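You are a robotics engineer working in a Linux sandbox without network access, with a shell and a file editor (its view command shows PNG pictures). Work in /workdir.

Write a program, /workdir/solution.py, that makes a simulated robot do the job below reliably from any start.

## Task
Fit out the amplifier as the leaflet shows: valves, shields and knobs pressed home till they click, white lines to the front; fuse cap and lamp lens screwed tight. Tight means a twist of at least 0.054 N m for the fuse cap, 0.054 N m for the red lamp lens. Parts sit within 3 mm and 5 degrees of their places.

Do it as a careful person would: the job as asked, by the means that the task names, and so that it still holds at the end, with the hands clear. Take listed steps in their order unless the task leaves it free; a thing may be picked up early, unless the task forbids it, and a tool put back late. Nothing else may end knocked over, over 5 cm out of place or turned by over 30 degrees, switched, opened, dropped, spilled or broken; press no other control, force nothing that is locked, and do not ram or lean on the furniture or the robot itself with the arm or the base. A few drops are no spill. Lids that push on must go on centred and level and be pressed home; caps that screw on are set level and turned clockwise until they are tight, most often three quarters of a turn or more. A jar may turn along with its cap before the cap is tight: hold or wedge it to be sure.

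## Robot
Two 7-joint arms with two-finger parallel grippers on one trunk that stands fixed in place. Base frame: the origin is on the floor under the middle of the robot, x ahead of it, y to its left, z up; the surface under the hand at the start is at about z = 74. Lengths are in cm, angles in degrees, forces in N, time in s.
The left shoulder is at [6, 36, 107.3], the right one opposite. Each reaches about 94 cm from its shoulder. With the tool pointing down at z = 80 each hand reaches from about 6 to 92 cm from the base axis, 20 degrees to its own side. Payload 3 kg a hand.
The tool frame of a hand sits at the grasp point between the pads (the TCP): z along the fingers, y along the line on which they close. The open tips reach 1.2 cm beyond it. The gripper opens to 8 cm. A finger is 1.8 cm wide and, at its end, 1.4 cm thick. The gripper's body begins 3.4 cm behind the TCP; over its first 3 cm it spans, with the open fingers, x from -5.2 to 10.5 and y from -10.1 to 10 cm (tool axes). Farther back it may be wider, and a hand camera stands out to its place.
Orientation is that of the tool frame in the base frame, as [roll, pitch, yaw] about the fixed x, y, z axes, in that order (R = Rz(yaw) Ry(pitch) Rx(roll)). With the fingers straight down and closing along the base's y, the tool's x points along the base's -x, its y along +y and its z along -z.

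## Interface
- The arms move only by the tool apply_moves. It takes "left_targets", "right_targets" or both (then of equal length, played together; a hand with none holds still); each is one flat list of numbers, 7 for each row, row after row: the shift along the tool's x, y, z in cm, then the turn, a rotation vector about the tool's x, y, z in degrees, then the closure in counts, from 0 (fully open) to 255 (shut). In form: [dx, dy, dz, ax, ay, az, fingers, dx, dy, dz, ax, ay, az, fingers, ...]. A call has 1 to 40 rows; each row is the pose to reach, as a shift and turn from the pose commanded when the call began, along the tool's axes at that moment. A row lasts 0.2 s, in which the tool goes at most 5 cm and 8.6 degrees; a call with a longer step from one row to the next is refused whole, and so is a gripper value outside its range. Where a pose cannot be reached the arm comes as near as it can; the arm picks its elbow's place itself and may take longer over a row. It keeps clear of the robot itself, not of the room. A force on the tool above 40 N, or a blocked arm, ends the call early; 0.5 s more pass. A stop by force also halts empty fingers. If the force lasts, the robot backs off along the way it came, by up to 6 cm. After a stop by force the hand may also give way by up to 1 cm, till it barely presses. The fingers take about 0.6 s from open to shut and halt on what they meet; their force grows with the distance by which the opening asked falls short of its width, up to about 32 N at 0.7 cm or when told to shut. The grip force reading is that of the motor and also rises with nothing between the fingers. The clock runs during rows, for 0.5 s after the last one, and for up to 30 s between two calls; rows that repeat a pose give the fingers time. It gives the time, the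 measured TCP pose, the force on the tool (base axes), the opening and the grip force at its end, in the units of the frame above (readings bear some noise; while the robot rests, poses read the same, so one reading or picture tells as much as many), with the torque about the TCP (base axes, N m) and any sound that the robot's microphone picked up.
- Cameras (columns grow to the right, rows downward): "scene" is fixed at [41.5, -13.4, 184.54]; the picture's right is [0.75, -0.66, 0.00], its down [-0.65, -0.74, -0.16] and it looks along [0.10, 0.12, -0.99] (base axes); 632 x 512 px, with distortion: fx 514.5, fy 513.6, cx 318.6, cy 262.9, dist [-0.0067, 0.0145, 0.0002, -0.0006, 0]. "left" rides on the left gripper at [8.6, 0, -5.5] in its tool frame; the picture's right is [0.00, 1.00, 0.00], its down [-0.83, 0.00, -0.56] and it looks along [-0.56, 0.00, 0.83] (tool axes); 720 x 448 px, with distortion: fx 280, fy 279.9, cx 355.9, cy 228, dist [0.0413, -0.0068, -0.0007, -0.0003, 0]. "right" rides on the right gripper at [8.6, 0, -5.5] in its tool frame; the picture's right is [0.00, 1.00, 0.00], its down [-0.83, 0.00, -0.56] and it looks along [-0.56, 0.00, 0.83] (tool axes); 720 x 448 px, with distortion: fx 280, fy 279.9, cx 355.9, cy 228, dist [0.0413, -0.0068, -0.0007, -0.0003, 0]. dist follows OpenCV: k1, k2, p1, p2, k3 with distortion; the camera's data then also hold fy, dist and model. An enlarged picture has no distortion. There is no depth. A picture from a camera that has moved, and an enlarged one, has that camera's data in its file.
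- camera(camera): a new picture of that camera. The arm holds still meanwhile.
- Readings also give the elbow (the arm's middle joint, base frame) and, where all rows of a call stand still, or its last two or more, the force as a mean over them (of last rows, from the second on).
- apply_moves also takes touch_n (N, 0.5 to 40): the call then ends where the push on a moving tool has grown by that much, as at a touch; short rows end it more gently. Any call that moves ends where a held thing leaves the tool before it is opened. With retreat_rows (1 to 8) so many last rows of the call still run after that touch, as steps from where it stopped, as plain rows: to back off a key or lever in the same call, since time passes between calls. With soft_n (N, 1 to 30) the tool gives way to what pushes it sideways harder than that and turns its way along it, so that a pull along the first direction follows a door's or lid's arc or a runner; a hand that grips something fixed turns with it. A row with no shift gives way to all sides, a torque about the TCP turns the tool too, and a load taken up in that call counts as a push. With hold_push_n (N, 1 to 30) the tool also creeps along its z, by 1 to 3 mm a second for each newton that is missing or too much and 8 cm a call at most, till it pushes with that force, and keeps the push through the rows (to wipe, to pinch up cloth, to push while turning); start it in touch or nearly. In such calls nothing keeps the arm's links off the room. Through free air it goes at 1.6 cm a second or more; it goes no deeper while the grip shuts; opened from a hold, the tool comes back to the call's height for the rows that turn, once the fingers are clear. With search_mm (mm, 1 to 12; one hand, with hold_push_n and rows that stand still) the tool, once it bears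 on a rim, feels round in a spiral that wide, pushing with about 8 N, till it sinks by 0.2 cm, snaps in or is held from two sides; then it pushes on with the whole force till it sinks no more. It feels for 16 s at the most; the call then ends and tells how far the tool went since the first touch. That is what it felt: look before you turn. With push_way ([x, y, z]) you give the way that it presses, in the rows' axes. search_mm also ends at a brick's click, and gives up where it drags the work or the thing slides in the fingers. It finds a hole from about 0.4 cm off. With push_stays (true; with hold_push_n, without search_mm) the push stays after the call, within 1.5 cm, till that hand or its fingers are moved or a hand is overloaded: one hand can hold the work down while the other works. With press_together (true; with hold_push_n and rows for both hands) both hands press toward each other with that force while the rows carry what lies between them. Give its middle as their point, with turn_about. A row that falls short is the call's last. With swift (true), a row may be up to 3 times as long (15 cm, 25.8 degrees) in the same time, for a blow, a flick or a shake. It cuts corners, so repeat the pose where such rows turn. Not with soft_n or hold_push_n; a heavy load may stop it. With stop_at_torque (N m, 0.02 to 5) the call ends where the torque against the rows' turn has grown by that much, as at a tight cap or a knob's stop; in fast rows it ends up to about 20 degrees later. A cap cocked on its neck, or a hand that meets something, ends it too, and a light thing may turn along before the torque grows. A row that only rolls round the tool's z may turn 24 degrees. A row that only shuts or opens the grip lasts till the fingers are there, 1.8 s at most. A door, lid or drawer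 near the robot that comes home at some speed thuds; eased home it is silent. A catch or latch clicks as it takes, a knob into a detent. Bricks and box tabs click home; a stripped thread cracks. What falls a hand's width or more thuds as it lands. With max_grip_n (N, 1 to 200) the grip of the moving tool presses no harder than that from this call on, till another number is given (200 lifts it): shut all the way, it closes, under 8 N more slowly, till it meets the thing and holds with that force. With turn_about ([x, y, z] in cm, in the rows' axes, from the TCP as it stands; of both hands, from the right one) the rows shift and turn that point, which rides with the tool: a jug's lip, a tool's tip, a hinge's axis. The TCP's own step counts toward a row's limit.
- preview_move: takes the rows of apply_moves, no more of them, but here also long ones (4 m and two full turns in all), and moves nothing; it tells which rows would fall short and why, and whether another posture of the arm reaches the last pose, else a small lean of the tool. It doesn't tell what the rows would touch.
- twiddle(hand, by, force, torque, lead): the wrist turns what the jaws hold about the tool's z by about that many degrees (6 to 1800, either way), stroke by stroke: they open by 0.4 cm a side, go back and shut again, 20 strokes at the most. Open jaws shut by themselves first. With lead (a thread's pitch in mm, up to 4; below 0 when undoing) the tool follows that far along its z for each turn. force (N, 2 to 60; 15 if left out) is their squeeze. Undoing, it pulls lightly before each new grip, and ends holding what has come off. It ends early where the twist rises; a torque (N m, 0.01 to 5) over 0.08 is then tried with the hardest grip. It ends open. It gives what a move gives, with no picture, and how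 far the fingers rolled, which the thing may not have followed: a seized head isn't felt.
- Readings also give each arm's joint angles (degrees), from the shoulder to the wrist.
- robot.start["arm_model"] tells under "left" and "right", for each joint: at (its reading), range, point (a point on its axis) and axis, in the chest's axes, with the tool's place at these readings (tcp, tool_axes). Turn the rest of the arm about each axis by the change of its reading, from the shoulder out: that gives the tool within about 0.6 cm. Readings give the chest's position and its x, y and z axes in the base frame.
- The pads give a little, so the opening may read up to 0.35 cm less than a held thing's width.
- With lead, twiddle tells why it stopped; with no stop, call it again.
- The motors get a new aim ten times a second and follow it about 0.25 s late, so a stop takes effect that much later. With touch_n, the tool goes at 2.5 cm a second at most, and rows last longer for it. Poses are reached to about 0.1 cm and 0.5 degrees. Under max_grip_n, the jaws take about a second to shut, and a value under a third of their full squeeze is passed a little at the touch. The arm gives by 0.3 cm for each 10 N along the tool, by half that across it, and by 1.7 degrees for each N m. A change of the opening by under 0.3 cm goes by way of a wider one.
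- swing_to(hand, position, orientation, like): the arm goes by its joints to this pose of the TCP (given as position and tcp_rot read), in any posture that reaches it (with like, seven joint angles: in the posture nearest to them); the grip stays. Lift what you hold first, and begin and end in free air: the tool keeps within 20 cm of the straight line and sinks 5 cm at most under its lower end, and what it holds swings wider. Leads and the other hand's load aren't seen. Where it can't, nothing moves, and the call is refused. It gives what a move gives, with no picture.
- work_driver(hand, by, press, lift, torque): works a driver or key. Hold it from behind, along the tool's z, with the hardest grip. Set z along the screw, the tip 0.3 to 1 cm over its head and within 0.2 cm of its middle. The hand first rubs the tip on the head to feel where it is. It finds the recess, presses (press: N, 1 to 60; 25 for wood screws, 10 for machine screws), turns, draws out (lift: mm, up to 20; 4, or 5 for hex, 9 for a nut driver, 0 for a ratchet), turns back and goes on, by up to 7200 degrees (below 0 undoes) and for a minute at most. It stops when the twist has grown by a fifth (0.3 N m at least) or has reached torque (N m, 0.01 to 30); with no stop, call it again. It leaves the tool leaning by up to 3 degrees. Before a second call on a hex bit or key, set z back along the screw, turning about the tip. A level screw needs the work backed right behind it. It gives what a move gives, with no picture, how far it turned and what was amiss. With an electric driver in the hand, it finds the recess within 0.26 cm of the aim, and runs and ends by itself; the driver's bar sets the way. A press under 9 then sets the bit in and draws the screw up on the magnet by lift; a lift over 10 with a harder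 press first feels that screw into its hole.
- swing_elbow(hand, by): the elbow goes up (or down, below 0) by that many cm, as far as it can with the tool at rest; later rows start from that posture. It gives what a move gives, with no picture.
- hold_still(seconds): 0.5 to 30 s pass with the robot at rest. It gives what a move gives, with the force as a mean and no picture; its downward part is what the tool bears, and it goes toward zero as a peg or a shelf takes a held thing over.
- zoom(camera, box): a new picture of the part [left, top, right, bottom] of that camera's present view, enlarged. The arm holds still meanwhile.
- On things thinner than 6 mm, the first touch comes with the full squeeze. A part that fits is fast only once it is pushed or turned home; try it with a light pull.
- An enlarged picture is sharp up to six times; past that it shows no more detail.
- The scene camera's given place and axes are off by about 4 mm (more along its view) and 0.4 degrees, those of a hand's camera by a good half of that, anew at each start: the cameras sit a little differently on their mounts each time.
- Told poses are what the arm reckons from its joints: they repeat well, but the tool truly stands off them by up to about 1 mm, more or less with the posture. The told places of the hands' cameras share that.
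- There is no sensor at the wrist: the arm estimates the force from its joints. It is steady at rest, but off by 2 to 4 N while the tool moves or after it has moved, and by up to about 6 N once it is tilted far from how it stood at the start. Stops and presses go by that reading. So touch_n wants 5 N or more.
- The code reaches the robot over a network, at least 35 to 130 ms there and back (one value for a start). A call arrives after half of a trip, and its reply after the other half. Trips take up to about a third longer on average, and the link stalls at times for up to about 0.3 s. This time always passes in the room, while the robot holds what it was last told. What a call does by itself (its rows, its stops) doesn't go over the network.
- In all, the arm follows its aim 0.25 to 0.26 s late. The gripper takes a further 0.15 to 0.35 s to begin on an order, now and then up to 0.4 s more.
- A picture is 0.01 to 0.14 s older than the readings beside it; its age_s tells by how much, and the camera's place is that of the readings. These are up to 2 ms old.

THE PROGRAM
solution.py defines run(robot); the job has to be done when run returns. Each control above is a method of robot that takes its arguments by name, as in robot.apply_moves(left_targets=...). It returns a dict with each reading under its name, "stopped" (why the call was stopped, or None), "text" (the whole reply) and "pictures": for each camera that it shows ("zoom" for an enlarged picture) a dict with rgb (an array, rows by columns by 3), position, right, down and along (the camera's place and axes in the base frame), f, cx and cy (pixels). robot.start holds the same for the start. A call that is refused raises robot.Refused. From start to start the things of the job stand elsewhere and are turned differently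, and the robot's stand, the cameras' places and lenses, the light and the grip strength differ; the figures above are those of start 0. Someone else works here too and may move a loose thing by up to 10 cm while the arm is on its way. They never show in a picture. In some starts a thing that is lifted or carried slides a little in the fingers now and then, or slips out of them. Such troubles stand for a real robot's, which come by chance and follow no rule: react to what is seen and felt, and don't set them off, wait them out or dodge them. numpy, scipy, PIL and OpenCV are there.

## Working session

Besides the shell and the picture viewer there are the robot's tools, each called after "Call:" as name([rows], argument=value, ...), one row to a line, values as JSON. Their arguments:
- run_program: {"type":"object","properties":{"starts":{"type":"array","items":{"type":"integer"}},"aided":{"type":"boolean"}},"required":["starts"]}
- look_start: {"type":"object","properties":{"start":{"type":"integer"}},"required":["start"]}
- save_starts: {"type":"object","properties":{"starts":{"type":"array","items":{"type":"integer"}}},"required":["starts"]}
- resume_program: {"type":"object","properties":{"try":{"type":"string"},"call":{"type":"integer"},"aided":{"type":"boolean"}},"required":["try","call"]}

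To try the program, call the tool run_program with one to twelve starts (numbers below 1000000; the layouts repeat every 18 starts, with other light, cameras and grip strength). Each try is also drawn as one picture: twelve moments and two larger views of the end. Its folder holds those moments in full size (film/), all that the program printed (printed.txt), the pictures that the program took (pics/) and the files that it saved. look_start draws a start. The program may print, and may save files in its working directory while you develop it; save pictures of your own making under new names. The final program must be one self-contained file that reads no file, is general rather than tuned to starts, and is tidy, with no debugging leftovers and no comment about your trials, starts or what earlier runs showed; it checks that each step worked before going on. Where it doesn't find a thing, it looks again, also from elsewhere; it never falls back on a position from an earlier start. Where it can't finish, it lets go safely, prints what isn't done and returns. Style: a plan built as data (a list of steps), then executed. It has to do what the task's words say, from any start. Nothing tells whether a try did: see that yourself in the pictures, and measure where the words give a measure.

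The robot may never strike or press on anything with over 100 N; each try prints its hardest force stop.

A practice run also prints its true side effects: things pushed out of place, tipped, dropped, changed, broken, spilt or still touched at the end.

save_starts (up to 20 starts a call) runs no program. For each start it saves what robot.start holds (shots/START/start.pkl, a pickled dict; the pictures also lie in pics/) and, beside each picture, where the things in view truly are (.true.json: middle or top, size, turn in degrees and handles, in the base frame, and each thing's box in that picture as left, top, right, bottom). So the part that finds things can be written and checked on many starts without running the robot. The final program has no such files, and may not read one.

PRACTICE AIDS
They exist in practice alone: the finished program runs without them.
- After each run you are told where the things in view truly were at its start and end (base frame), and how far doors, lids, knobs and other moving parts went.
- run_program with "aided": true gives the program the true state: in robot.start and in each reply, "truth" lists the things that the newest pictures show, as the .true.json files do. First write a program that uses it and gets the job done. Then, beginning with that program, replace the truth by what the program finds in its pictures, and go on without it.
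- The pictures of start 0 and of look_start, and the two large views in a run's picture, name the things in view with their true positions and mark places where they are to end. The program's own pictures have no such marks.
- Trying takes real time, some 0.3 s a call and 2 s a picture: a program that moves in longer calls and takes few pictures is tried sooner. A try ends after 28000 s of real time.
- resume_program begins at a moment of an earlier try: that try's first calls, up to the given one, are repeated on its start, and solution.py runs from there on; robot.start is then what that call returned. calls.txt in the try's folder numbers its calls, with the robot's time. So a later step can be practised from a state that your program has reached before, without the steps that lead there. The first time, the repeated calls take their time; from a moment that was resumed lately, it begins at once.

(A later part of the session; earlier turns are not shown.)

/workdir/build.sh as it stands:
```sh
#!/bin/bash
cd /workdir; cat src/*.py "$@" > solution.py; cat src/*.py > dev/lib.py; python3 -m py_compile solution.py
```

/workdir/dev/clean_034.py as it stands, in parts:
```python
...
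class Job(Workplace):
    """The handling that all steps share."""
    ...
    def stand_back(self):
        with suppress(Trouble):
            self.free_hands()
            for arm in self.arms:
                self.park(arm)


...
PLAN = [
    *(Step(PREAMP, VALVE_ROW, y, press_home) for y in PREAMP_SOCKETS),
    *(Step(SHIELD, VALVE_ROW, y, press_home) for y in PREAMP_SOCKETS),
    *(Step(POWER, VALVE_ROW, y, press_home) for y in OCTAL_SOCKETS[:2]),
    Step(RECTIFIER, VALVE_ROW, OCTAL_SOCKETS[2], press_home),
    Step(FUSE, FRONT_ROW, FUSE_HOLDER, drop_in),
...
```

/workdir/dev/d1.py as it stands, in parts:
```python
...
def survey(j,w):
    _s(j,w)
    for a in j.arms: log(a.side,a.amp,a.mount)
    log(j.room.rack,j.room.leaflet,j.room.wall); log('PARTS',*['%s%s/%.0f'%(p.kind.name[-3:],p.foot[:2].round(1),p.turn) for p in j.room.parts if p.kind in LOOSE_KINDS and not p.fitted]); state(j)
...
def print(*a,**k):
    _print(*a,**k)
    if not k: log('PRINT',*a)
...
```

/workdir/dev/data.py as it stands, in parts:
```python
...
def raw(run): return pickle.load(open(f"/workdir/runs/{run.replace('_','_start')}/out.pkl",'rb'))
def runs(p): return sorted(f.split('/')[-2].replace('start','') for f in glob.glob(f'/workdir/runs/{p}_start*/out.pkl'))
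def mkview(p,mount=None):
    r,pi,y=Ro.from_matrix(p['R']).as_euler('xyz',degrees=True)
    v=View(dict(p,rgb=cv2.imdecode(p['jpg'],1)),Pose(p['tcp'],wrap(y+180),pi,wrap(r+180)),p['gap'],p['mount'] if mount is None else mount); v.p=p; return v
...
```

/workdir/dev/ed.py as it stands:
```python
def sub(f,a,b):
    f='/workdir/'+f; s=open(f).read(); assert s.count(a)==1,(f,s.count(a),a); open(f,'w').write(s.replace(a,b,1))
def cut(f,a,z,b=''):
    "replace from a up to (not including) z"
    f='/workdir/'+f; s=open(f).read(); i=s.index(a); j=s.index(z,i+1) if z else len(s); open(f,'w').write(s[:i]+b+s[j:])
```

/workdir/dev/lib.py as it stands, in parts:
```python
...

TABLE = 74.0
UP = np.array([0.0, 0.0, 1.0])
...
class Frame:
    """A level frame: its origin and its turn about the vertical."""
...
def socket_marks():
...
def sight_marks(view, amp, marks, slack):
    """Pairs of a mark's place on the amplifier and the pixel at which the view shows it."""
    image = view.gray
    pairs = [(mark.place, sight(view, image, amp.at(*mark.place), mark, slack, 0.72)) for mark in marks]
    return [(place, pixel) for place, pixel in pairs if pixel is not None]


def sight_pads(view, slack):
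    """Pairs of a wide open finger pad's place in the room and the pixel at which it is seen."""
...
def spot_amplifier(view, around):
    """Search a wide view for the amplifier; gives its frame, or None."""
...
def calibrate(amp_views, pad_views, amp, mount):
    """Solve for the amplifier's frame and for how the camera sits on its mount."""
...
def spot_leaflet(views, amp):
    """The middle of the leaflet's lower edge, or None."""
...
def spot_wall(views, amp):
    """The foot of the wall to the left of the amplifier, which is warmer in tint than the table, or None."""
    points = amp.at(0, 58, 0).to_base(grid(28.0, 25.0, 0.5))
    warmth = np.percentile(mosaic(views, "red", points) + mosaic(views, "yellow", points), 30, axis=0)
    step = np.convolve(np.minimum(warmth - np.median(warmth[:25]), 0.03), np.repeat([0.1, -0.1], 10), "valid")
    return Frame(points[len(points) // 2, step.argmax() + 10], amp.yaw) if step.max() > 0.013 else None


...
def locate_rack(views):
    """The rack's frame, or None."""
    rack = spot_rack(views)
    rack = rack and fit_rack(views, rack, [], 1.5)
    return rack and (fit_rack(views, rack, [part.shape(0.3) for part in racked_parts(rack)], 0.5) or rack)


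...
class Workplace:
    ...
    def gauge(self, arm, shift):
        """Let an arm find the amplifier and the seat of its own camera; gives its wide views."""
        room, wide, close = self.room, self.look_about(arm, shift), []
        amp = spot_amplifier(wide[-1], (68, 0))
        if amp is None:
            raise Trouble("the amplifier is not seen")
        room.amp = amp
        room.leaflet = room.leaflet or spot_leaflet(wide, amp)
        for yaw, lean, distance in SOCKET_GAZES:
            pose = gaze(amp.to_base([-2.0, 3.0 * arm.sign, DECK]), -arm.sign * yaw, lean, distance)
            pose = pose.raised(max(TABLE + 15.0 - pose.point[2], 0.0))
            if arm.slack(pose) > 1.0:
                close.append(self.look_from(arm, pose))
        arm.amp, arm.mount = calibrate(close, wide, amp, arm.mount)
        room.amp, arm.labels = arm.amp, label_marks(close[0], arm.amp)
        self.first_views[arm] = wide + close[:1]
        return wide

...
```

View /workdir/v/a.png

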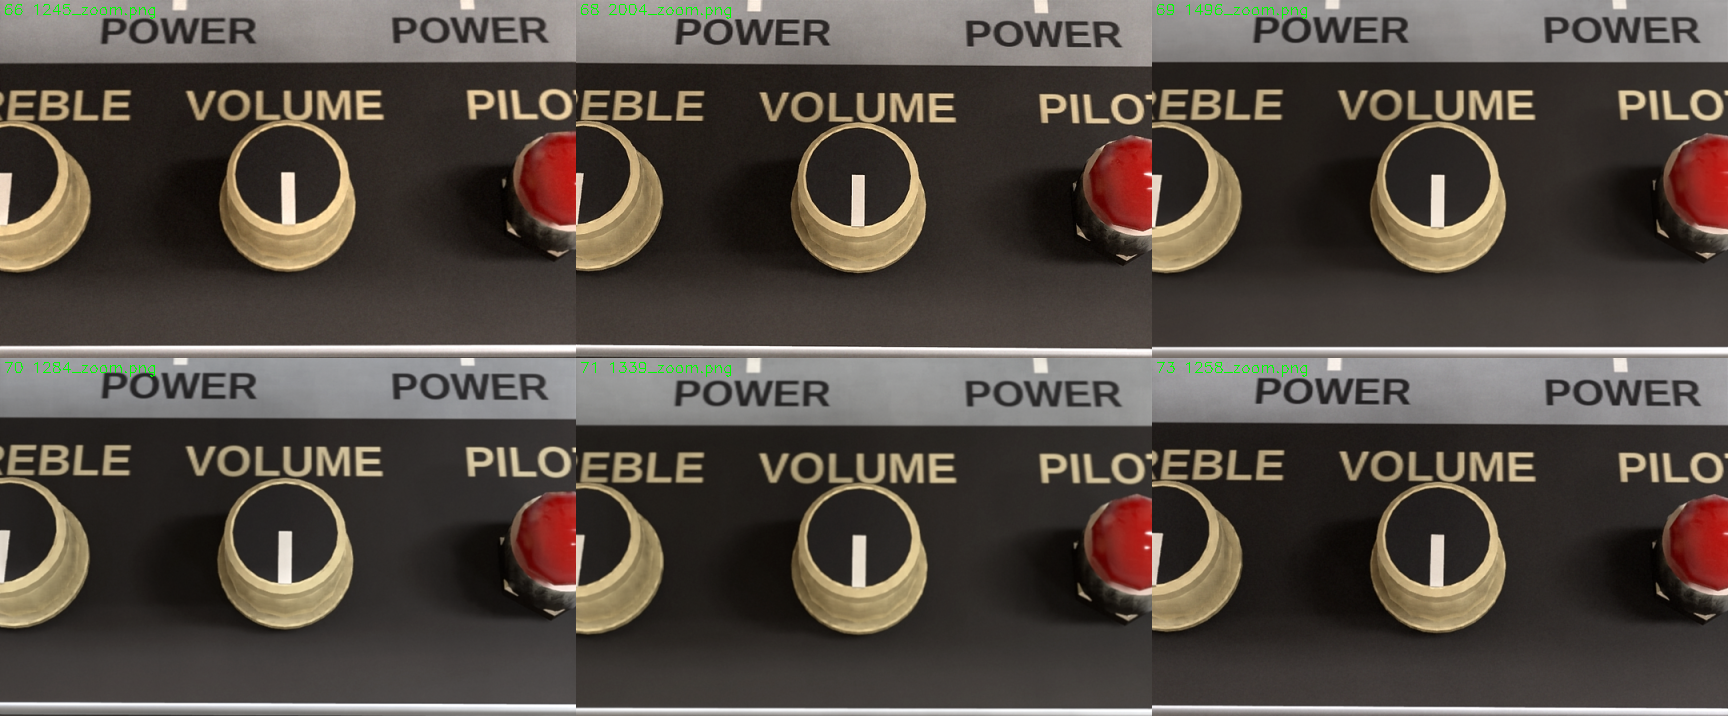

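```bash
cd /workdir && cat src/25_amp.py; ls runs/034_start69/pics | sort -n | grep png | head -50 | tr '\n' ' '
```

```text
# ---------------------------------------------------------------- seeing the amplifier

MARK_PITCH = 0.025


@dataclass
class Mark:
    """A flat pattern at a known place on the amplifier."""
    place: tuple
    pattern: np.ndarray
    mask: np.ndarray = None


def pin_holes(points, y, octal, soft):
    ring, hole = (0.875, 0.135) if octal else (0.595, 0.077)
    angles = np.arange(8) * 45.0 + 22.5 if octal else np.arange(-4, 5) * 36.0
    return sum(disc(points, way * ring + [0, y, 0], hole, soft) for way in heading(angles))


def socket_marks():
    marks = []
    for octal, sockets, face, inner, outer in ((False, PREAMP_SOCKETS, PREAMP_FACE, 0.4, 0.78),
                                               (True, OCTAL_SOCKETS, OCTAL_FACE, 0.62, 1.2)):
        points = grid(outer, outer, MARK_PITCH)
        radius = np.linalg.norm(points, axis=-1)
        pattern = 1 - pin_holes(points, 0.0, octal, 0.06)
        marks += [Mark((VALVE_ROW, y, face), pattern, (radius > inner) & (radius < outer))
                  for y in sockets]
    return marks


def label_marks(view, amp):
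    """Learn the look of the deck's lettering, which stays in sight when the sockets are full."""
    patches = {(x, y, DECK): amp.at(x, y, DECK).to_base(grid(0.5, 1.9, MARK_PITCH)) for x, y in LABELS}
    return [Mark(place, view.sample(view.gray, points))
            for place, points in patches.items() if view.shows(points).all()]


def sight(view, image, frame, mark, slack, least):
    """The pixel at which a mark is seen that should lie at a frame's origin, or None."""
    half = (np.array(mark.pattern.shape) - 1) / 2 * MARK_PITCH
    if not view.shows(frame.to_base(grid(*half, 0.25))).all():
        return None
    patch = view.sample(image, frame.to_base(grid(*(half + slack), MARK_PITCH)))
    score, offset = peak(correlate(patch, mark.pattern, mark.mask))
    return view.project(frame.to_base([*(offset * MARK_PITCH), 0])) if score > least else None


def sight_marks(view, amp, marks, slack):
    """Pairs of a mark's place on the amplifier and the pixel at which the view shows it."""
    image = view.gray
    pairs = [(mark.place, sight(view, image, amp.at(*mark.place), mark, slack, 0.72)) for mark in marks]
    return [(place, pixel) for place, pixel in pairs if pixel is not None]


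def sight_pads(view, slack):
    """Pairs of a wide open finger pad's place in the room and the pixel at which it is seen."""
    image, pairs = np.clip(np.float32(view.pixels * view.gain).max(-1), 0.3, 0.6), []
    for side in (-1, 1):
        pattern = np.ones(grid(1.2, 0.45, MARK_PITCH / 4).shape[:2], np.float32)
        corners = ((np.array(PAD_OUTLINE) - (0.3, 0.1)) * (1, side) + (1.2, 0.45)) * 4 / MARK_PITCH
        cv2.fillPoly(pattern, [np.round(corners[:, ::-1]).astype(np.int32)], 0)
        place = view.hand.to_base([-PAD_HALF_WIDTH, side * (FULL_GAP / 2 + 0.1), 0.3])
        mark = Mark(place, cv2.blur(pattern, (5, 5))[::4, ::4])
        face = Pose(place, view.hand.yaw, view.hand.lean + 90)
        pairs.append((place, sight(view, image, face, mark, slack, 0.9)))
    return [(place, pixel) for place, pixel in pairs if pixel is not None]


def sighting_errors(view, frame, sightings):
    places = frame.to_base([place for place, _ in sightings])
    misses = view.project(places) - [pixel for _, pixel in sightings]
    return (misses * ((places - view.eye) @ view.axes[:, 2:]) / view.focal).ravel()


def spot_amplifier(view, around):
    """Search a wide view for the amplifier; gives its frame, or None."""
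    pitch = 0.2
    strip, tops = grid(5.6, 18.0, pitch) + [-3.6, 0, 0], grid(2.0, 7.8, pitch)
    panel = (strip[..., 0] < PANEL_EDGE) & (np.abs(strip[..., 1]) < 16.7)
    deck = 1.0 - panel + sum(disc(strip, (FRONT_ROW, y), 0.6, pitch) for y in SHAFTS)
    sockets = sum(disc(tops, (0, y), 1.5, pitch) - 2 * disc(tops, (0, y), 0.45, pitch)
                  - pin_holes(tops, y, True, pitch) for y in (-5.7, 0.0, 5.7))
    image = np.log(view.gray + 0.1)
    best, found = 1.15, None
    for yaw in np.arange(-30.0, 31.0, 2.5):
        frame = Frame(np.array([around[0], around[1], TABLE]), yaw)
        scores = 0
        for pattern, place in ((deck, (-3.6, 0, DECK)),
                               (sockets, (VALVE_ROW, OCTAL_SOCKETS[1], OCTAL_FACE))):
            half = (np.array(pattern.shape) - 1) / 2 * pitch + [18, 24]
            patch = view.sample(image, frame.at(*place).to_base(grid(*half, pitch)))
            scores = scores + correlate(patch, pattern)
        score, offset = peak(scores)
        if score > best:
            best, found = score, frame.at(*(offset * pitch), 0)
    return found


def refit_amplifier(view, amp, marks, slack=0.6):
    """The amplifier's frame as one view shows it, or None if it is not about where expected."""
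    sightings = sight_marks(view, amp, marks, slack)
    if len(sightings) < 3:
        return None

    def frame(p):
        return Frame(amp.origin + p[:3], amp.yaw + p[3])

    def errors(p):
        return np.append(sighting_errors(view, frame(p), sightings), p * [0.01, 0.01, 0.05, 0.02])

    fit = least_squares(errors, np.zeros(4), loss="soft_l1", f_scale=0.015)
    return frame(fit.x) if np.median(np.abs(fit.fun[:-4])) < 0.04 else None


def calibrate(amp_views, pad_views, amp, mount):
    """Solve for the amplifier's frame and for how the camera sits on its mount."""
    marks = socket_marks()
    for slack in (0.9, 0.3):
        sockets = [(view, seen) for view in amp_views if (seen := sight_marks(view, amp, marks, slack))]
        pads = [(view, seen) for view in pad_views if (seen := sight_pads(view, slack))]
        if len(sockets) < 4 or max((len(seen) for _, seen in pads), default=0) < 2:
            raise Trouble("the sockets or the fingers are not seen clearly")

        def errors(p):
            for view in amp_views + pad_views:
                view.remount(p[:6])
            return np.concatenate([sighting_errors(view, Frame(p[6:9], p[9]), s) for view, s in sockets]
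                                  + [2 * sighting_errors(view, BASE, s) for view, s in pads]
                                  + [p[:6] * 0.03, [(p[8] - TABLE) * 0.05]])

        fit = least_squares(errors, np.r_[mount, amp.origin, amp.yaw], loss="soft_l1", f_scale=0.03)
        mount, amp = fit.x[:6], Frame(fit.x[6:9], fit.x[9])
        misfit = np.median(np.abs(errors(fit.x)))
    if misfit > 0.05:
        raise Trouble("the views of the amplifier do not agree")
    return amp, mount
000_left.png 000_right.png 000_scene.png 005_right.png 009_right.png 013_right.png 016_right.png 020_right.png 024_right.png 028_right.png 031_right.png 035_right.png 038_right.png 042_right.png 046_right.png 053_right.png 058_left.png 062_left.png 066_left.png 070_left.png 074_left.png 078_left.png 081_left.png 085_left.png 088_left.png 092_left.png 098_left.png 107_right.png 110_right.png 114_right.png 117_right.png 121_right.png 124_right.png 128_right.png 131_right.png 135_right.png 138_right.png 141_right.png 145_right.png 148_right.png 153_left.png 156_left.png 160_left.png 163_left.png 167_left.png 170_left.png 173_left.png 176_left.png 180_left.png 183_left.png 
```

```bash
cd /workdir && cat > dev/x17.py <<'E'

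# survey only, except where the fuse cap is far out
_run0=_run
def _run(robot):
    far=[t for t in robot.start['truth'] if t['name']=='fuse cap' and t['centre'][0]>88]
    if far: return _run0(robot)
    job=Job(robot); job.survey([s.kind for s in PLAN]); job.stand_back()
E
./build.sh dev/d1.py dev/x17.py
```

```text
(no output)
```

Call:
run_program(starts=[68,69], aided=true)

```text
start 68: the program ran to its end; ended at 1843 s after 1218 calls; force stops 0; side effects: none; picture: runs/035_start68/film.png
truly, at the start (base frame, cm): fuse middle [53.3, 22.5, 75.9], turned -55.0 degrees; small preamp valve middle [56.7, 24.9, 77.7], turned -55.0 degrees; valve shield middle [75.7, -22.0, 76.9], turned -76.0 degrees; small preamp valve middle [62.5, 29.0, 77.7], turned -55.0 degrees; valve shield middle [65.7, -35.8, 76.9], turned -62.0 degrees; small preamp valve middle [68.2, 33.0, 77.7], turned -55.0 degrees; valve shield middle [72.1, -32.2, 76.9], turned -72.0 degrees; black power valve middle [58.0, 33.2, 79.5], turned -55.0 degrees; black power valve middle [63.8, 37.2, 79.5], turned -55.0 degrees; red rectifier valve middle [52.3, 29.2, 78.7], turned -55.0 degrees; cream knob middle [57.5, -22.3, 74.8], turned -93.0 degrees; cream knob middle [52.8, -30.2, 74.8], turned -102.0 degrees; cream knob middle [59.5, -28.8, 74.8], turned 134.0 degrees; cream knob middle [69.8, -25.0, 74.8], turned -71.0 degrees; cream knob middle [64.9, -29.9, 74.8], turned -166.0 degrees; fuse cap middle [89.2, -20.7, 75.0], turned 159.0 degrees
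truly, at the end (base frame, cm): fuse middle [59.1, -15.2, 81.2], turned -20.0 degrees; small preamp valve middle [65.4, 13.0, 82.4], turned -91.0 degrees; valve shield middle [65.4, 7.6, 82.7], turned 49.0 degrees; valve shield middle [65.4, 2.2, 82.7], turned 39.0 degrees; valve shield middle [65.4, 13.0, 82.7], turned 149.0 degrees; black power valve middle [65.4, -3.7, 84.8], turned -90.0 degrees; black power valve middle [65.5, -9.4, 84.8], turned -90.0 degrees; red rectifier valve middle [65.4, -15.1, 84.0], turned -89.0 degrees; cream knob middle [59.1, -1.1, 80.7], turned -90.0 degrees; cream knob middle [59.1, 13.0, 80.7], turned -92.0 degrees; cream knob middle [59.1, 8.3, 80.7], turned -90.0 degrees; cream knob middle [59.1, -5.8, 80.7], turned -92.0 degrees; cream knob middle [59.1, 3.6, 80.7], turned -90.0 degrees; fuse cap middle [59.1, -15.2, 82.2], turned 146.0 degrees; red lamp lens middle [59.1, -10.5, 81.0], turned -14.0 degrees; valve rack middle [59.7, 30.7, 74.9], turned -55.0 degrees
All parts are fitted.

start 69: the program ran to its end; ended at 314 s after 159 calls; force stops 0; side effects: none; picture: runs/035_start69/film.png
truly, at the start (base frame, cm): fuse middle [55.8, 19.1, 75.9], turned -79.0 degrees; small preamp valve middle [60.0, 19.9, 77.7], turned -79.0 degrees; valve shield middle [86.2, -29.4, 76.9], turned -68.0 degrees; small preamp valve middle [66.8, 21.3, 77.7], turned -79.0 degrees; valve shield middle [84.3, -36.9, 76.9], turned -118.0 degrees; small preamp valve middle [73.7, 22.6, 77.7], turned -79.0 degrees; valve shield middle [77.9, -30.8, 76.9], turned -127.0 degrees; black power valve middle [64.5, 26.9, 79.5], turned -79.0 degrees; black power valve middle [71.4, 28.3, 79.5], turned -79.0 degrees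; red rectifier valve middle [57.6, 25.6, 78.7], turned -79.0 degrees; cream knob middle [48.9, -21.3, 74.8], turned -61.0 degrees; cream knob middle [53.4, -38.6, 74.8], turned -111.0 degrees; cream knob middle [50.3, -30.3, 74.8], turned -68.0 degrees; cream knob middle [69.8, -33.2, 74.8], turned 107.0 degrees; cream knob middle [60.2, -30.8, 74.8], turned -106.0 degrees; fuse cap middle [78.7, -37.0, 75.0], turned -2.0 degrees
truly, at the end (base frame, cm): fuse middle [55.8, 19.1, 75.9], turned -79.0 degrees; small preamp valve middle [60.0, 19.9, 77.7], turned -79.0 degrees; valve shield middle [86.2, -29.4, 76.9], turned -68.0 degrees; small preamp valve middle [66.8, 21.3, 77.7], turned -79.0 degrees; valve shield middle [84.3, -36.9, 76.9], turned -118.0 degrees; small preamp valve middle [73.7, 22.6, 77.7], turned -79.0 degrees; valve shield middle [77.9, -30.8, 76.9], turned -127.0 degrees; black power valve middle [64.5, 26.9, 79.5], turned -79.0 degrees; black power valve middle [71.4, 28.3, 79.5], turned -79.0 degrees; red rectifier valve middle [57.6, 25.6, 78.7], turned -79.0 degrees; cream knob middle [48.9, -21.3, 74.8], turned -61.0 degrees; cream knob middle [53.4, -38.6, 74.8], turned -111.0 degrees; cream knob middle [50.3, -30.3, 74.8], turned -68.0 degrees; cream knob middle [69.8, -33.2, 74.8], turned 107.0 degrees; cream knob middle [60.2, -30.8, 74.8], turned -106.0 degrees; fuse cap middle [78.7, -37.0, 75.0], turned -2.0 degrees
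Looking again: the sockets or the fingers are not seen clearly.
```

```bash
cd /workdir && ./build.sh && cmp solution.py dev/clean_034.py && cmp solution.py runs/034_start68/solution.py && echo restored; cd dev && cat > t51.py <<'E'
from data import *
import lib,sys
real=lib.peak
def scores(v,slack):
    got=[]
    def pk(c):
        r=real(c); got.append(round(float(r[0]),3)); return r
    lib.peak=pk; sight_pads(v,slack); lib.peak=real; return got
O=raw('035_69')
for i,(t,p) in enumerate(O):
    if 'jpg' in p and p['side']=='left':
        v=mkview(p); amp=Frame(np.array([66,-6,74.]),0)
        print(i,t,p['tcp'],'pads',scores(v,.9),scores(v,.3),'sockets',len(sight_marks(v,amp,socket_marks(),.9)),'gain',v.gain)
res=[]
for r in runs('027')+runs('030')+runs('031')+runs('029')+runs('035'):
    O=raw(r); k=next((i for i,(t,p) in enumerate(O) if t=='state'),0)
    for side,n in (('right',5),('left',5)):
        V=[mkview(p) for t,p in O[:k] if p['side']==side][:n]
        if V: res.append((max(min(scores(v,.9)) for v in V),r,side))
print(sorted(res)[:14])
E
OMP_NUM_THREADS=1 timeout 300 python3 t51.py
```

```text
restored
13  46 [ 44.03  18.01 106.  ] pads [0.632, 0.988] [0.0, 0.0] sockets 1 gain [0.01 0.01 0.01]
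14  49 [ 55.06  35.02 109.9 ] pads [0.975, 0.812] [0.0, 0.812] sockets 1 gain [0.01 0.01 0.01]
15  52 [ 75.96  26.03 106.  ] pads [0.809, 0.975] [0.0, 0.0] sockets 2 gain [0.01 0.01 0.01]
16  55 [ 79.98  20.01 106.06] pads [0.77, 0.987] [0.0, 0.987] sockets 3 gain [0.01 0.01 0.01]
17  58 [ 63.94   5.02 104.05] pads [0.873, 0.957] [0.0, 0.0] sockets 4 gain [0.01 0.01 0.01]
18  61 [65.42 -1.67 92.01] pads [0.726, 0.907] [0.0, 0.907] sockets 4 gain [0.01 0.01 0.01]
19  64 [62.62 -3.46 89.55] pads [0.816, 0.924] [0.0, 0.924] sockets 3 gain [0.01 0.01 0.01]
20  67 [66.72 -3.48 88.95] pads [0.948, 0.481] [0.0, 0.481] sockets 4 gain [0.01 0.01 0.01]
21  70 [65.04 -5.53 92.03] pads [0.972, 0.944] [0.0, 0.0] sockets 5 gain [0.01 0.01 0.01]
22  73 [63.03 -4.88 91.18] pads [0.992, 0.979] [0.0, 0.979] sockets 4 gain [0.01 0.01 0.01]
23  78 [62.96 -3.6  90.4 ] pads [0.925, 0.986] [0.0, 0.986] sockets 6 gain [0.01 0.01 0.01]
37  125 [ 41.    22.   103.02] pads [0.6, 0.988] [0.0, 0.0] sockets 0 gain [0.01 0.01 0.01]
38  128 [ 52.1   38.98 107.02] pads [0.9, 0.988] [0.0, 0.988] sockets 0 gain [0.01 0.01 0.01]
39  131 [ 72.93  30.03 102.84] pads [0.932, 0.981] [0.0, 0.0] sockets 1 gain [0.01 0.01 0.01]
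40  134 [ 76.96  23.97 103.1 ] pads [0.762, 0.989] [0.0, 0.989] sockets 2 gain [0.01 0.01 0.01]
41  137 [ 60.99   9.05 101.09] pads [0.924, 0.99] [0.0, 0.0] sockets 6 gain [0.01 0.01 0.01]
42  140 [65.37 -1.67 92.  ] pads [0.738, 0.913] [0.0, 0.913] sockets 4 gain [0.01 0.01 0.01]
43  143 [62.62 -3.43 89.46] pads [0.81, 0.895] [0.0, 0.895] sockets 3 gain [0.01 0.01 0.01]
44  146 [66.69 -3.44 89.01] pads [0.949, 0.49] [0.0, 0.49] sockets 5 gain [0.01 0.01 0.01]
45  149 [65.04 -5.53 92.05] pads [0.973, 0.946] [0.0, 0.0] sockets 5 gain [0.01 0.01 0.01]
46  152 [63.08 -4.83 91.22] pads [0.991, 0.974] [0.0, 0.974] sockets 4 gain [0.01 0.01 0.01]
47  157 [62.85 -3.68 90.38] pads [0.92, 0.989] [0.0, 0.989] sockets 6 gain [0.01 0.01 0.01]
[(0.851, '029_915', 'left'), (0.873, '035_69', 'left'), (0.915, '029_45', 'right'), (0.926, '030_50', 'right'), (0.928, '030_53', 'left'), (0.929, '030_54', 'left'), (0.94, '027_42', 'right'), (0.941, '030_52', 'left'), (0.941, '035_68', 'right'), (0.945, '027_47', 'right'), (0.952, '030_53', 'right'), (0.953, '030_51', 'left'), (0.957, '029_913', 'right'), (0.957, '030_48', 'right')]
```

```bash
cd /workdir/dev && cat > t52.py <<'E'
from data import *
import lib,sys
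real=lib.peak
def scores(v,slack):
    got=[]
    def pk(c):
        r=real(c); got.append(round(float(r[0]),3)); return r
    lib.peak=pk; sight_pads(v,slack); lib.peak=real; return got
side=sys.argv[1]; D=[]; B=[]
for r in runs('035')+runs('029')+runs('030')+runs('031'):
    O=raw(r); V=[]
    for t,p in O:
        if t=='state' or (V and p['side']!=side): break
        if p['side']==side: V.append(p)
    n=sum(p['tcp'][2]>100 for p in V); out=[]
    for both in (0,1):
        W=[mkview(p) for p in V]; wide,close=W[:n],W[n:]
        if not both: amp=spot_amplifier(wide[-1],(68,0)); B.append(sorted(min(scores(v,.9)) for v in W)[-2:])
        try: a,m=calibrate(close,wide+close*both,amp,V[0]['mount']); out.append(np.r_[a.origin,a.yaw])
        except Trouble as e: out.append(None); print(r,side,'both' if both else 'wide',e)
    if out[0] is None: print('   ->',out[1])
    elif out[1] is not None: D.append(out[1]-out[0])
print(side,len(D),'max diff',np.abs(D).max(0).round(3).tolist(),'lowest best/second scores',np.min(B,0))
E
export OMP_NUM_THREADS=1 OPENBLAS_NUM_THREADS=1; (timeout 280 python3 t52.py left & timeout 280 python3 t52.py right; wait)
```

```text
035_69 left wide the sockets or the fingers are not seen clearly
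   -> [66.05 -6.01 74.12  0.08]
029_915 left wide the sockets or the fingers are not seen clearly
   -> [66.01 -5.97 73.99  0.03]
left 26 max diff [0.01, 0.014, 0.006, 0.264] lowest best/second scores [0.94 0.96]
right 28 max diff [0.013, 0.009, 0.006, 0.279] lowest best/second scores [0.88 0.94]
```

```bash
cd /workdir/dev && sed -i 's/D.append(out\[1\]-out\[0\])/D.append(out[1]-out[0]); E.append([o-np.r_[np.round(o[:3]),0] for o in out])/; s/^side=sys.argv\[1\]; /side=sys.argv[1]; E=[]; /' t52.py && cat >> t52.py <<'E'
E=np.array(E); print(side,'rms',np.sqrt((E**2).mean(0)).round(3).tolist(),'max',np.abs(E).max(0).round(3).tolist())
E
export OMP_NUM_THREADS=1 OPENBLAS_NUM_THREADS=1; (timeout 280 python3 t52.py left | tail -1 & timeout 280 python3 t52.py right | tail -1; wait); cd ..; cat src/28_see.py
```

```text
right rms [[0.038, 0.027, 0.037, 0.184], [0.037, 0.027, 0.036, 0.138]] max [[0.102, 0.059, 0.073, 0.484], [0.098, 0.058, 0.071, 0.478]]
left rms [[0.026, 0.055, 0.04, 0.161], [0.027, 0.057, 0.04, 0.178]] max [[0.076, 0.138, 0.118, 0.476], [0.078, 0.139, 0.118, 0.497]]


# ---------------------------------------------------------------- seeing the other things

MAP_PITCH = 0.15
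TABLE_MAP = grid(33.0, 60.0, MAP_PITCH) + (68.0, -2.0, TABLE)
WIDE_MAP = grid(40.0, 66.0, MAP_PITCH) + (64.0, 2.0, TABLE)


def mosaic(views, image_name, points):
    """What most of the views show at a 2-D array of points."""
    layers = np.ma.array([view.sample(getattr(view, image_name), points) for view in views],
                         mask=[view.sample(view.unhidden(), points) < 1 for view in views])
    return np.ma.median(layers, 0).filled(np.ma.median(layers))


def turned_map(image, frame, half_x, half_y):
    """A part of an image of the table, laid out along a frame."""
    cells = (frame.to_base(grid(half_x, half_y, MAP_PITCH)) - TABLE_MAP[0, 0]) / MAP_PITCH
    return cv2.remap(image.astype(np.float32), cells[..., 1::-1].astype(np.float32), None,
                     cv2.INTER_LINEAR, borderMode=cv2.BORDER_REPLICATE)


def best_box(image, around, half, box, yaws, prepare=lambda patch: patch):
    """The mean and the frame of the box that is brightest in an image of the table."""
    found = []
    for yaw in yaws:
        frame = Frame(np.array([*around, TABLE]), yaw)
        size = [2 * round(length / MAP_PITCH) + 1 for length in box]
        means = cv2.blur(prepare(turned_map(image, frame, *half)), size[::-1], borderType=cv2.BORDER_CONSTANT)
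        mean, offset = peak(means)
        found.append((mean, frame.at(*(offset * MAP_PITCH), 0)))
    return best_of(found)


def spot_leaflet(views, amp):
    """The middle of the leaflet's lower edge, or None."""
    def step_up(patch):
        return np.clip(np.roll(patch, -3, 0) - np.maximum(np.roll(patch, 3, 0), -0.1), 0, 0.3)

    shade = mosaic(views, "shade", TABLE_MAP + 0.2 * UP)
    mean, frame = best_box(shade - np.median(shade), amp.to_base([22, 0, 0])[:2], (11, 42), (0.15, 20.8),
                           np.arange(-35.0, 36), step_up)
    return frame if mean > 0.13 else None


def spot_wall(views, amp):
    """The foot of the wall to the left of the amplifier, which is warmer in tint than the table, or None."""
    points = amp.at(0, 58, 0).to_base(grid(28.0, 25.0, 0.5))
    warmth = np.percentile(mosaic(views, "red", points) + mosaic(views, "yellow", points), 30, axis=0)
    step = np.convolve(np.minimum(warmth - np.median(warmth[:25]), 0.03), np.repeat([0.1, -0.1], 10), "valid")
    return Frame(points[len(points) // 2, step.argmax() + 10], amp.yaw) if step.max() > 0.013 else None


def spot_rack(views):
    points = TABLE_MAP + RACK_TOP * UP
    wood = (mosaic(views, "red", points) > 0.06) & (mosaic(views, "yellow", points) > 0.06)
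    mean, frame = best_box(wood, (68, 25), (42, 42), RACK_HALF, np.arange(-80.0, 81, 2))
    return frame.at(-RACK_MIDDLE[0], -RACK_MIDDLE[1], 0) if mean > 0.5 else None


def fit_rack(views, rack, in_the_way, span):
    """The rack's frame as the views show it, or None if it is not about where expected."""
    corners = np.array([(x, y, 0) for x in (-1, 1) for y in (-1, 1)]) * (*np.subtract(RACK_HALF, 0.5), 0)
    block = (corners[:, None] + lathe(((0.5, 0.0), (0.5, RACK_TOP)))[::3]).reshape(-1, 3) + (*RACK_MIDDLE, 0)

    def frame(p):
        return Frame(rack.origin + (p[0], p[1], 0), rack.yaw + p[2])

    sights = [(view, np.minimum(view.red, view.yellow), view.unhidden(in_the_way)) for view in views]
    p, share = fit_outline(sights, lambda p: frame(p).to_base(block), np.zeros(3), span, 0.04)
    return frame(p) if share > 0.2 else None


def racked_parts(rack):
    return [Part(kind, rack.to_base(place), rack.yaw) for kind, *place in RACK_PLACES]


def locate_rack(views):
    """The rack's frame, or None."""
    rack = spot_rack(views)
    rack = rack and fit_rack(views, rack, [], 1.5)
    return rack and (fit_rack(views, rack, [part.shape(0.3) for part in racked_parts(rack)], 0.5) or rack)


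def spot_clutter(views, known):
    """Solids for the gaudy things that lie about: low ones for leads, tall ones for the rest."""
    points = TABLE_MAP + 0.4 * UP
    colour = np.hypot(mosaic(views, "red", points), mosaic(views, "yellow", points))
    for solid in known:
        colour *= solid.distance(TABLE_MAP) > 2.5
    colour = cv2.dilate(colour, np.ones((5, 5), np.uint8))
    count, labels = cv2.connectedComponents(np.uint8(colour > 0.125))
    solids = []
    for blob in (np.uint8(labels == label) for label in range(1, count)):
        middle, size, yaw = cv2.minAreaRect(np.argwhere(blob))
        half = np.array(size) * MAP_PITCH / 2
        if half.max() > 4.0:
            bulky = cv2.erode(blob * (colour > 0.17), np.ones((24, 24), np.uint8)).any()
            top = TABLE_MAP[0, 0] + (*np.multiply(middle, MAP_PITCH), 8.0 if bulky else 1.5)
            half += 2.5 if bulky else np.where(half == half.max(), 3.0, -0.3)
            solids.append(Solid(Frame(top, yaw), *half, 0))
    return solids


def ring_means(image, inner, outer, sectors):
    """About each point of a map, the means over the sectors of a ring, sorted."""
    points = grid(outer, outer, MAP_PITCH)
    radius = np.linalg.norm(points, axis=-1)
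    sector = (np.arctan2(points[..., 1], points[..., 0]) / (2 * np.pi) % 1 * sectors).astype(int)
    kernels = [(radius >= inner) & (radius <= outer) & (sector == k) for k in range(sectors)]
    return np.sort([cv2.filter2D(image, -1, kernel / kernel.sum()) for kernel in kernels], 0)


def likeness(view, kind, points):
    """How much each point of the table looks as if such a part stood on it; 1 is plainly so."""
    points = points + UP * {CAP: 1.3, LENS: 1.5}.get(kind, kind.height)
    shade, red, yellow = (view.sample(image, points) for image in (view.shade, view.red, view.yellow))
    if kind is KNOB:
        signs = [(ring_means(yellow, 0.85, 1.15, 4)[1] - ring_means(yellow, 0, 0.6, 1)[0]) / 0.025,
                 (ring_means(shade, 0.9, 1.2, 4)[:2].mean(0) - ring_means(shade, 0.2, 0.75, 4)[1]) / 0.4]
    elif kind is SHIELD:
        signs = [(ring_means(shade, 0.85, 1.25, 6)[0] - ring_means(shade, 0, 0.45, 1)[0]) / 1.0,
                 (0.07 - ring_means(yellow + red, 0, 1.2, 1)[0]) / 0.03]
    elif kind is CAP:
        signs = [(ring_means(shade, 1.4, 1.9, 6)[1] - ring_means(shade, 0.3, 0.75, 6)[-1]) / 0.6,
                 (0.06 - ring_means(np.abs(yellow + red), 0, 1.2, 1)[0]) / 0.03]
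    else:
        signs = [(ring_means(red, 0, 0.55, 4)[0] - 1.5 * ring_means(red, 1.1, 1.6, 8)[-1]) / 0.3]
    seen = cv2.erode(view.sample(view.unhidden(), points), np.ones((13, 13), np.uint8)) == 1
    return np.clip(np.min(signs, 0), 0, 1.3) * seen


def spot_parts(views, kind, solids):
    """Places on the table that look like such a part from two sides, with scores, best first."""
    maps = np.sort([cv2.dilate(likeness(view, kind, TABLE_MAP), np.ones((3, 3), np.uint8))
                    for view in views], 0)
    scores = cv2.GaussianBlur(0.25 * maps[-1] + 0.55 * maps[-2] + 0.2 * maps[-3:][0], (0, 0), 0.8)
    found = []
    while scores.max() > 0.3:
        cell = np.unravel_index(scores.argmax(), scores.shape)
        if all(solid.distance(TABLE_MAP[cell]) > 1.0 for solid in solids):
            found.append((float(scores[cell]), TABLE_MAP[cell]))
        scores[np.linalg.norm(TABLE_MAP - TABLE_MAP[cell], axis=-1) < 2 * kind.radius] = 0
    return found


OUTLINES = {KNOB: ((0.88, 1.6),), SHIELD: ((0.7, 5.8),), CAP: ((0.88, 0.0), (0.88, 1.9), (0.8, 2.0)),
            LENS: ((0.76, 1.1), (0.71, 1.45), (0.54, 1.74), (0.3, 1.93), (0.02, 2.0))}


def line_turn(views, top):
    """The turn of the white line on a knob's top, and how many times brighter than the top it is."""
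    angles = np.arange(0.0, 360, 0.5)
    spokes = top + heading(angles + 180)[:, None] * np.linspace(0.3, 0.75, 12)[:, None]
    light = sum((view.sample(view.gray, spokes).mean(1) for view in views if view.shows(spokes).all()),
                np.full(len(angles), 1e-3))
    near = np.abs(wrap(angles - angles[light.argmax()])) < 40
    line = near & (light >= (light.max() + np.median(light)) / 2)
    return bearing(line @ heading(angles)), light.max() / np.median(light)


def fit_part(view, kind, near, reach=1.6):
    """The foot and turn of such a part standing near a place, or None."""
    points = grid(reach + 2.0, reach + 2.0, MAP_PITCH) + near
    distance = np.linalg.norm(points - near, axis=-1)
    scores = cv2.GaussianBlur(likeness(view, kind, points), (0, 0), 1.0) * (distance <= reach) - 0.01 * distance
    rough = points[np.unravel_index(scores.argmax(), scores.shape)]
    shape = rough + lathe(OUTLINES[kind])
    sights = [(view, view.red if kind is LENS else -view.shade, view.unhidden())]
    shift, share = fit_outline(sights, lambda p: shape + (*p, 0), np.zeros(2), 0.3, 0.15)
    foot = rough + (*shift, 0)
    turn, contrast = line_turn([view], foot + UP * kind.height) if kind.keyed else (0.0, np.inf)
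    return Frame(foot, turn) if share > 0.45 and contrast > 1.5 else None


# The radius on which a valve's white line lies, the height of its middle and half its length.
STRIPS = {PREAMP: (1.05, 3.2, 1.2), POWER: (1.65, 2.55, 0.9), RECTIFIER: (1.65, 2.55, 0.9)}


def strip_turn(view, part):
    """The turn of the white line on an upright valve, or None if the line is on its far side."""
    (radius, height, half), pitch, width = STRIPS[part.kind], 0.01, 26
    image, facing = view.shade, bearing(view.eye - part.foot)
    across = heading(facing + 90)

    def slopes(shift, slant, length, points):
        axis = shift * across + (UP + slant * across) * np.linspace(-length, length, 60)[:, None, None]
        shade = view.sample(image, part.foot + UP * height + axis + points)
        return gaussian_filter1d(shade, 2.5, order=1, mode="nearest")

    def symmetry(axis):
        rim = across * np.arange(0.7 * radius, radius + 0.08, pitch)[:, None]
        return np.prod([np.tanh(slopes(*axis, 2 * half, side * rim) / 0.025) for side in (-1, 1)], 0).sum()

    axis = max(product(np.arange(-0.35, 0.35, pitch), np.arange(-0.04, 0.045, 0.01)), key=symmetry)
    angles = facing + np.degrees(np.arange(-1.2, 1.2, pitch / radius))
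    slope = np.median(slopes(*axis, half, heading(angles) * (radius + 0.02)), 0)
    rise, fall = np.maximum(slope[:-width], 0), -slope[width:]
    best = np.argmax(rise * fall)
    return wrap(angles[best + width // 2] + 180) if min(rise[best], fall[best]) > 0.04 else None
```

```bash
cd /workdir/dev && python3 - <<'E'
from ed import *
sub('src/50_job.py','calibrate(close, wide, amp, arm.mount)','calibrate(close, wide + close, amp, arm.mount)')
E
cd .. && ./build.sh && cd dev && sed -e 's/^    return frame if mean > 0.13 else None/    M["leaflet"].append(mean); return frame/' -e 's/^    return Frame(points\[len(points) \/\/ 2, step.argmax() + 10\], amp.yaw) if/    M["wall"].append(step.max()); return Frame(points[len(points) \/\/ 2, step.argmax() + 10], amp.yaw) if/' -e 's/^    return frame.at(-RACK_MIDDLE\[0\]/    M["rack"].append(mean); return frame.at(-RACK_MIDDLE[0]/' -e 's/^    return frame(p) if share > 0.2/    M["rackfit"].append(share); return frame(p) if share > 0.2/' -e 's/^            best, found = score, frame.at(\*(offset \* pitch), 0)/            best, found = score, frame.at(*(offset * pitch), 0)\n    M["amp"].append(best)/' -e 's/^    if misfit > 0.05:/    M["misfit"].append(-misfit); M["socketviews"].append(len(sockets))\n    if misfit > 0.05:/' -e 's/^TABLE = 74.0/TABLE = 74.0; M = defaultdict(list)/' lib.py > /tmp/lib.py && cat > /tmp/t53.py <<'E'
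import sys; sys.path[:0]=['/tmp']; import lib; sys.path.append('/workdir/dev')
from data import *
R=(runs('030')+runs('031')+runs('029')+['035_68'])[int(sys.argv[1])::2]
for r in R:
    O=raw(r); k=next(i for i,(t,p) in enumerate(O) if t=='state')
    if k>27: continue
    views=[]
    for side in ('right','left'):
        V=[p for t,p in O[:k] if p['side']==side]; n=sum(p['tcp'][2]>100 for p in V); W=[mkview(p) for p in V]
        amp,m=calibrate(W[n:],W,spot_amplifier(W[n-1],(68,0)),V[0]['mount']); views+=W[:n]
    spot_leaflet(views,amp); spot_wall(views[-5:],amp); locate_rack(views[-4:])
for k,v in lib.M.items(): print(k,len(v),np.sort(v)[:4].round(3).tolist(),'median %.3f'%np.median(v))
E
export OMP_NUM_THREADS=1 OPENBLAS_NUM_THREADS=1; (timeout 200 python3 /tmp/t53.py 0 & timeout 200 python3 /tmp/t53.py 1; wait)
```

```text
amp 24 [1.328, 1.355, 1.402, 1.403] median 1.474
misfit 24 [-0.014, -0.013, -0.011, -0.011] median -0.008
socketviews 24 [6, 6, 6, 6] median 6.000
leaflet 12 [0.297, 0.299, 0.299, 0.299] median 0.300
wall 12 [0.025, 0.025, 0.025, 0.025] median 0.026
rack 12 [0.77, 0.771, 0.772, 0.784] median 0.799
rackfit 24 [0.262, 0.302, 0.304, 0.31] median 0.393
amp 28 [1.381, 1.41, 1.429, 1.439] median 1.502
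misfit 28 [-0.012, -0.011, -0.01, -0.01] median -0.008
socketviews 28 [6, 6, 6, 6] median 6.000
leaflet 14 [0.295, 0.296, 0.298, 0.299] median 0.299
wall 14 [0.023, 0.024, 0.024, 0.025] median 0.026
rack 14 [0.765, 0.768, 0.771, 0.78] median 0.801
rackfit 28 [0.306, 0.342, 0.354, 0.362] median 0.434
```

```bash
cd /workdir && ./build.sh && diff solution.py dev/clean_034.py; export OMP_NUM_THREADS=1 OPENBLAS_NUM_THREADS=1; timeout 120 python3 dev/mock.py 3 2>&1 | tail -2; cp solution.py dev/clean_036.py
```

```text
1592c1592
<         arm.amp, arm.mount = calibrate(close, wide + close, amp, arm.mount)
---
>         arm.amp, arm.mount = calibrate(close, wide, amp, arm.mount)
All parts are fitted.
3 clock 1296 {'swings': 5, 'wall': 21.6, 'over': {}} MB 321
```

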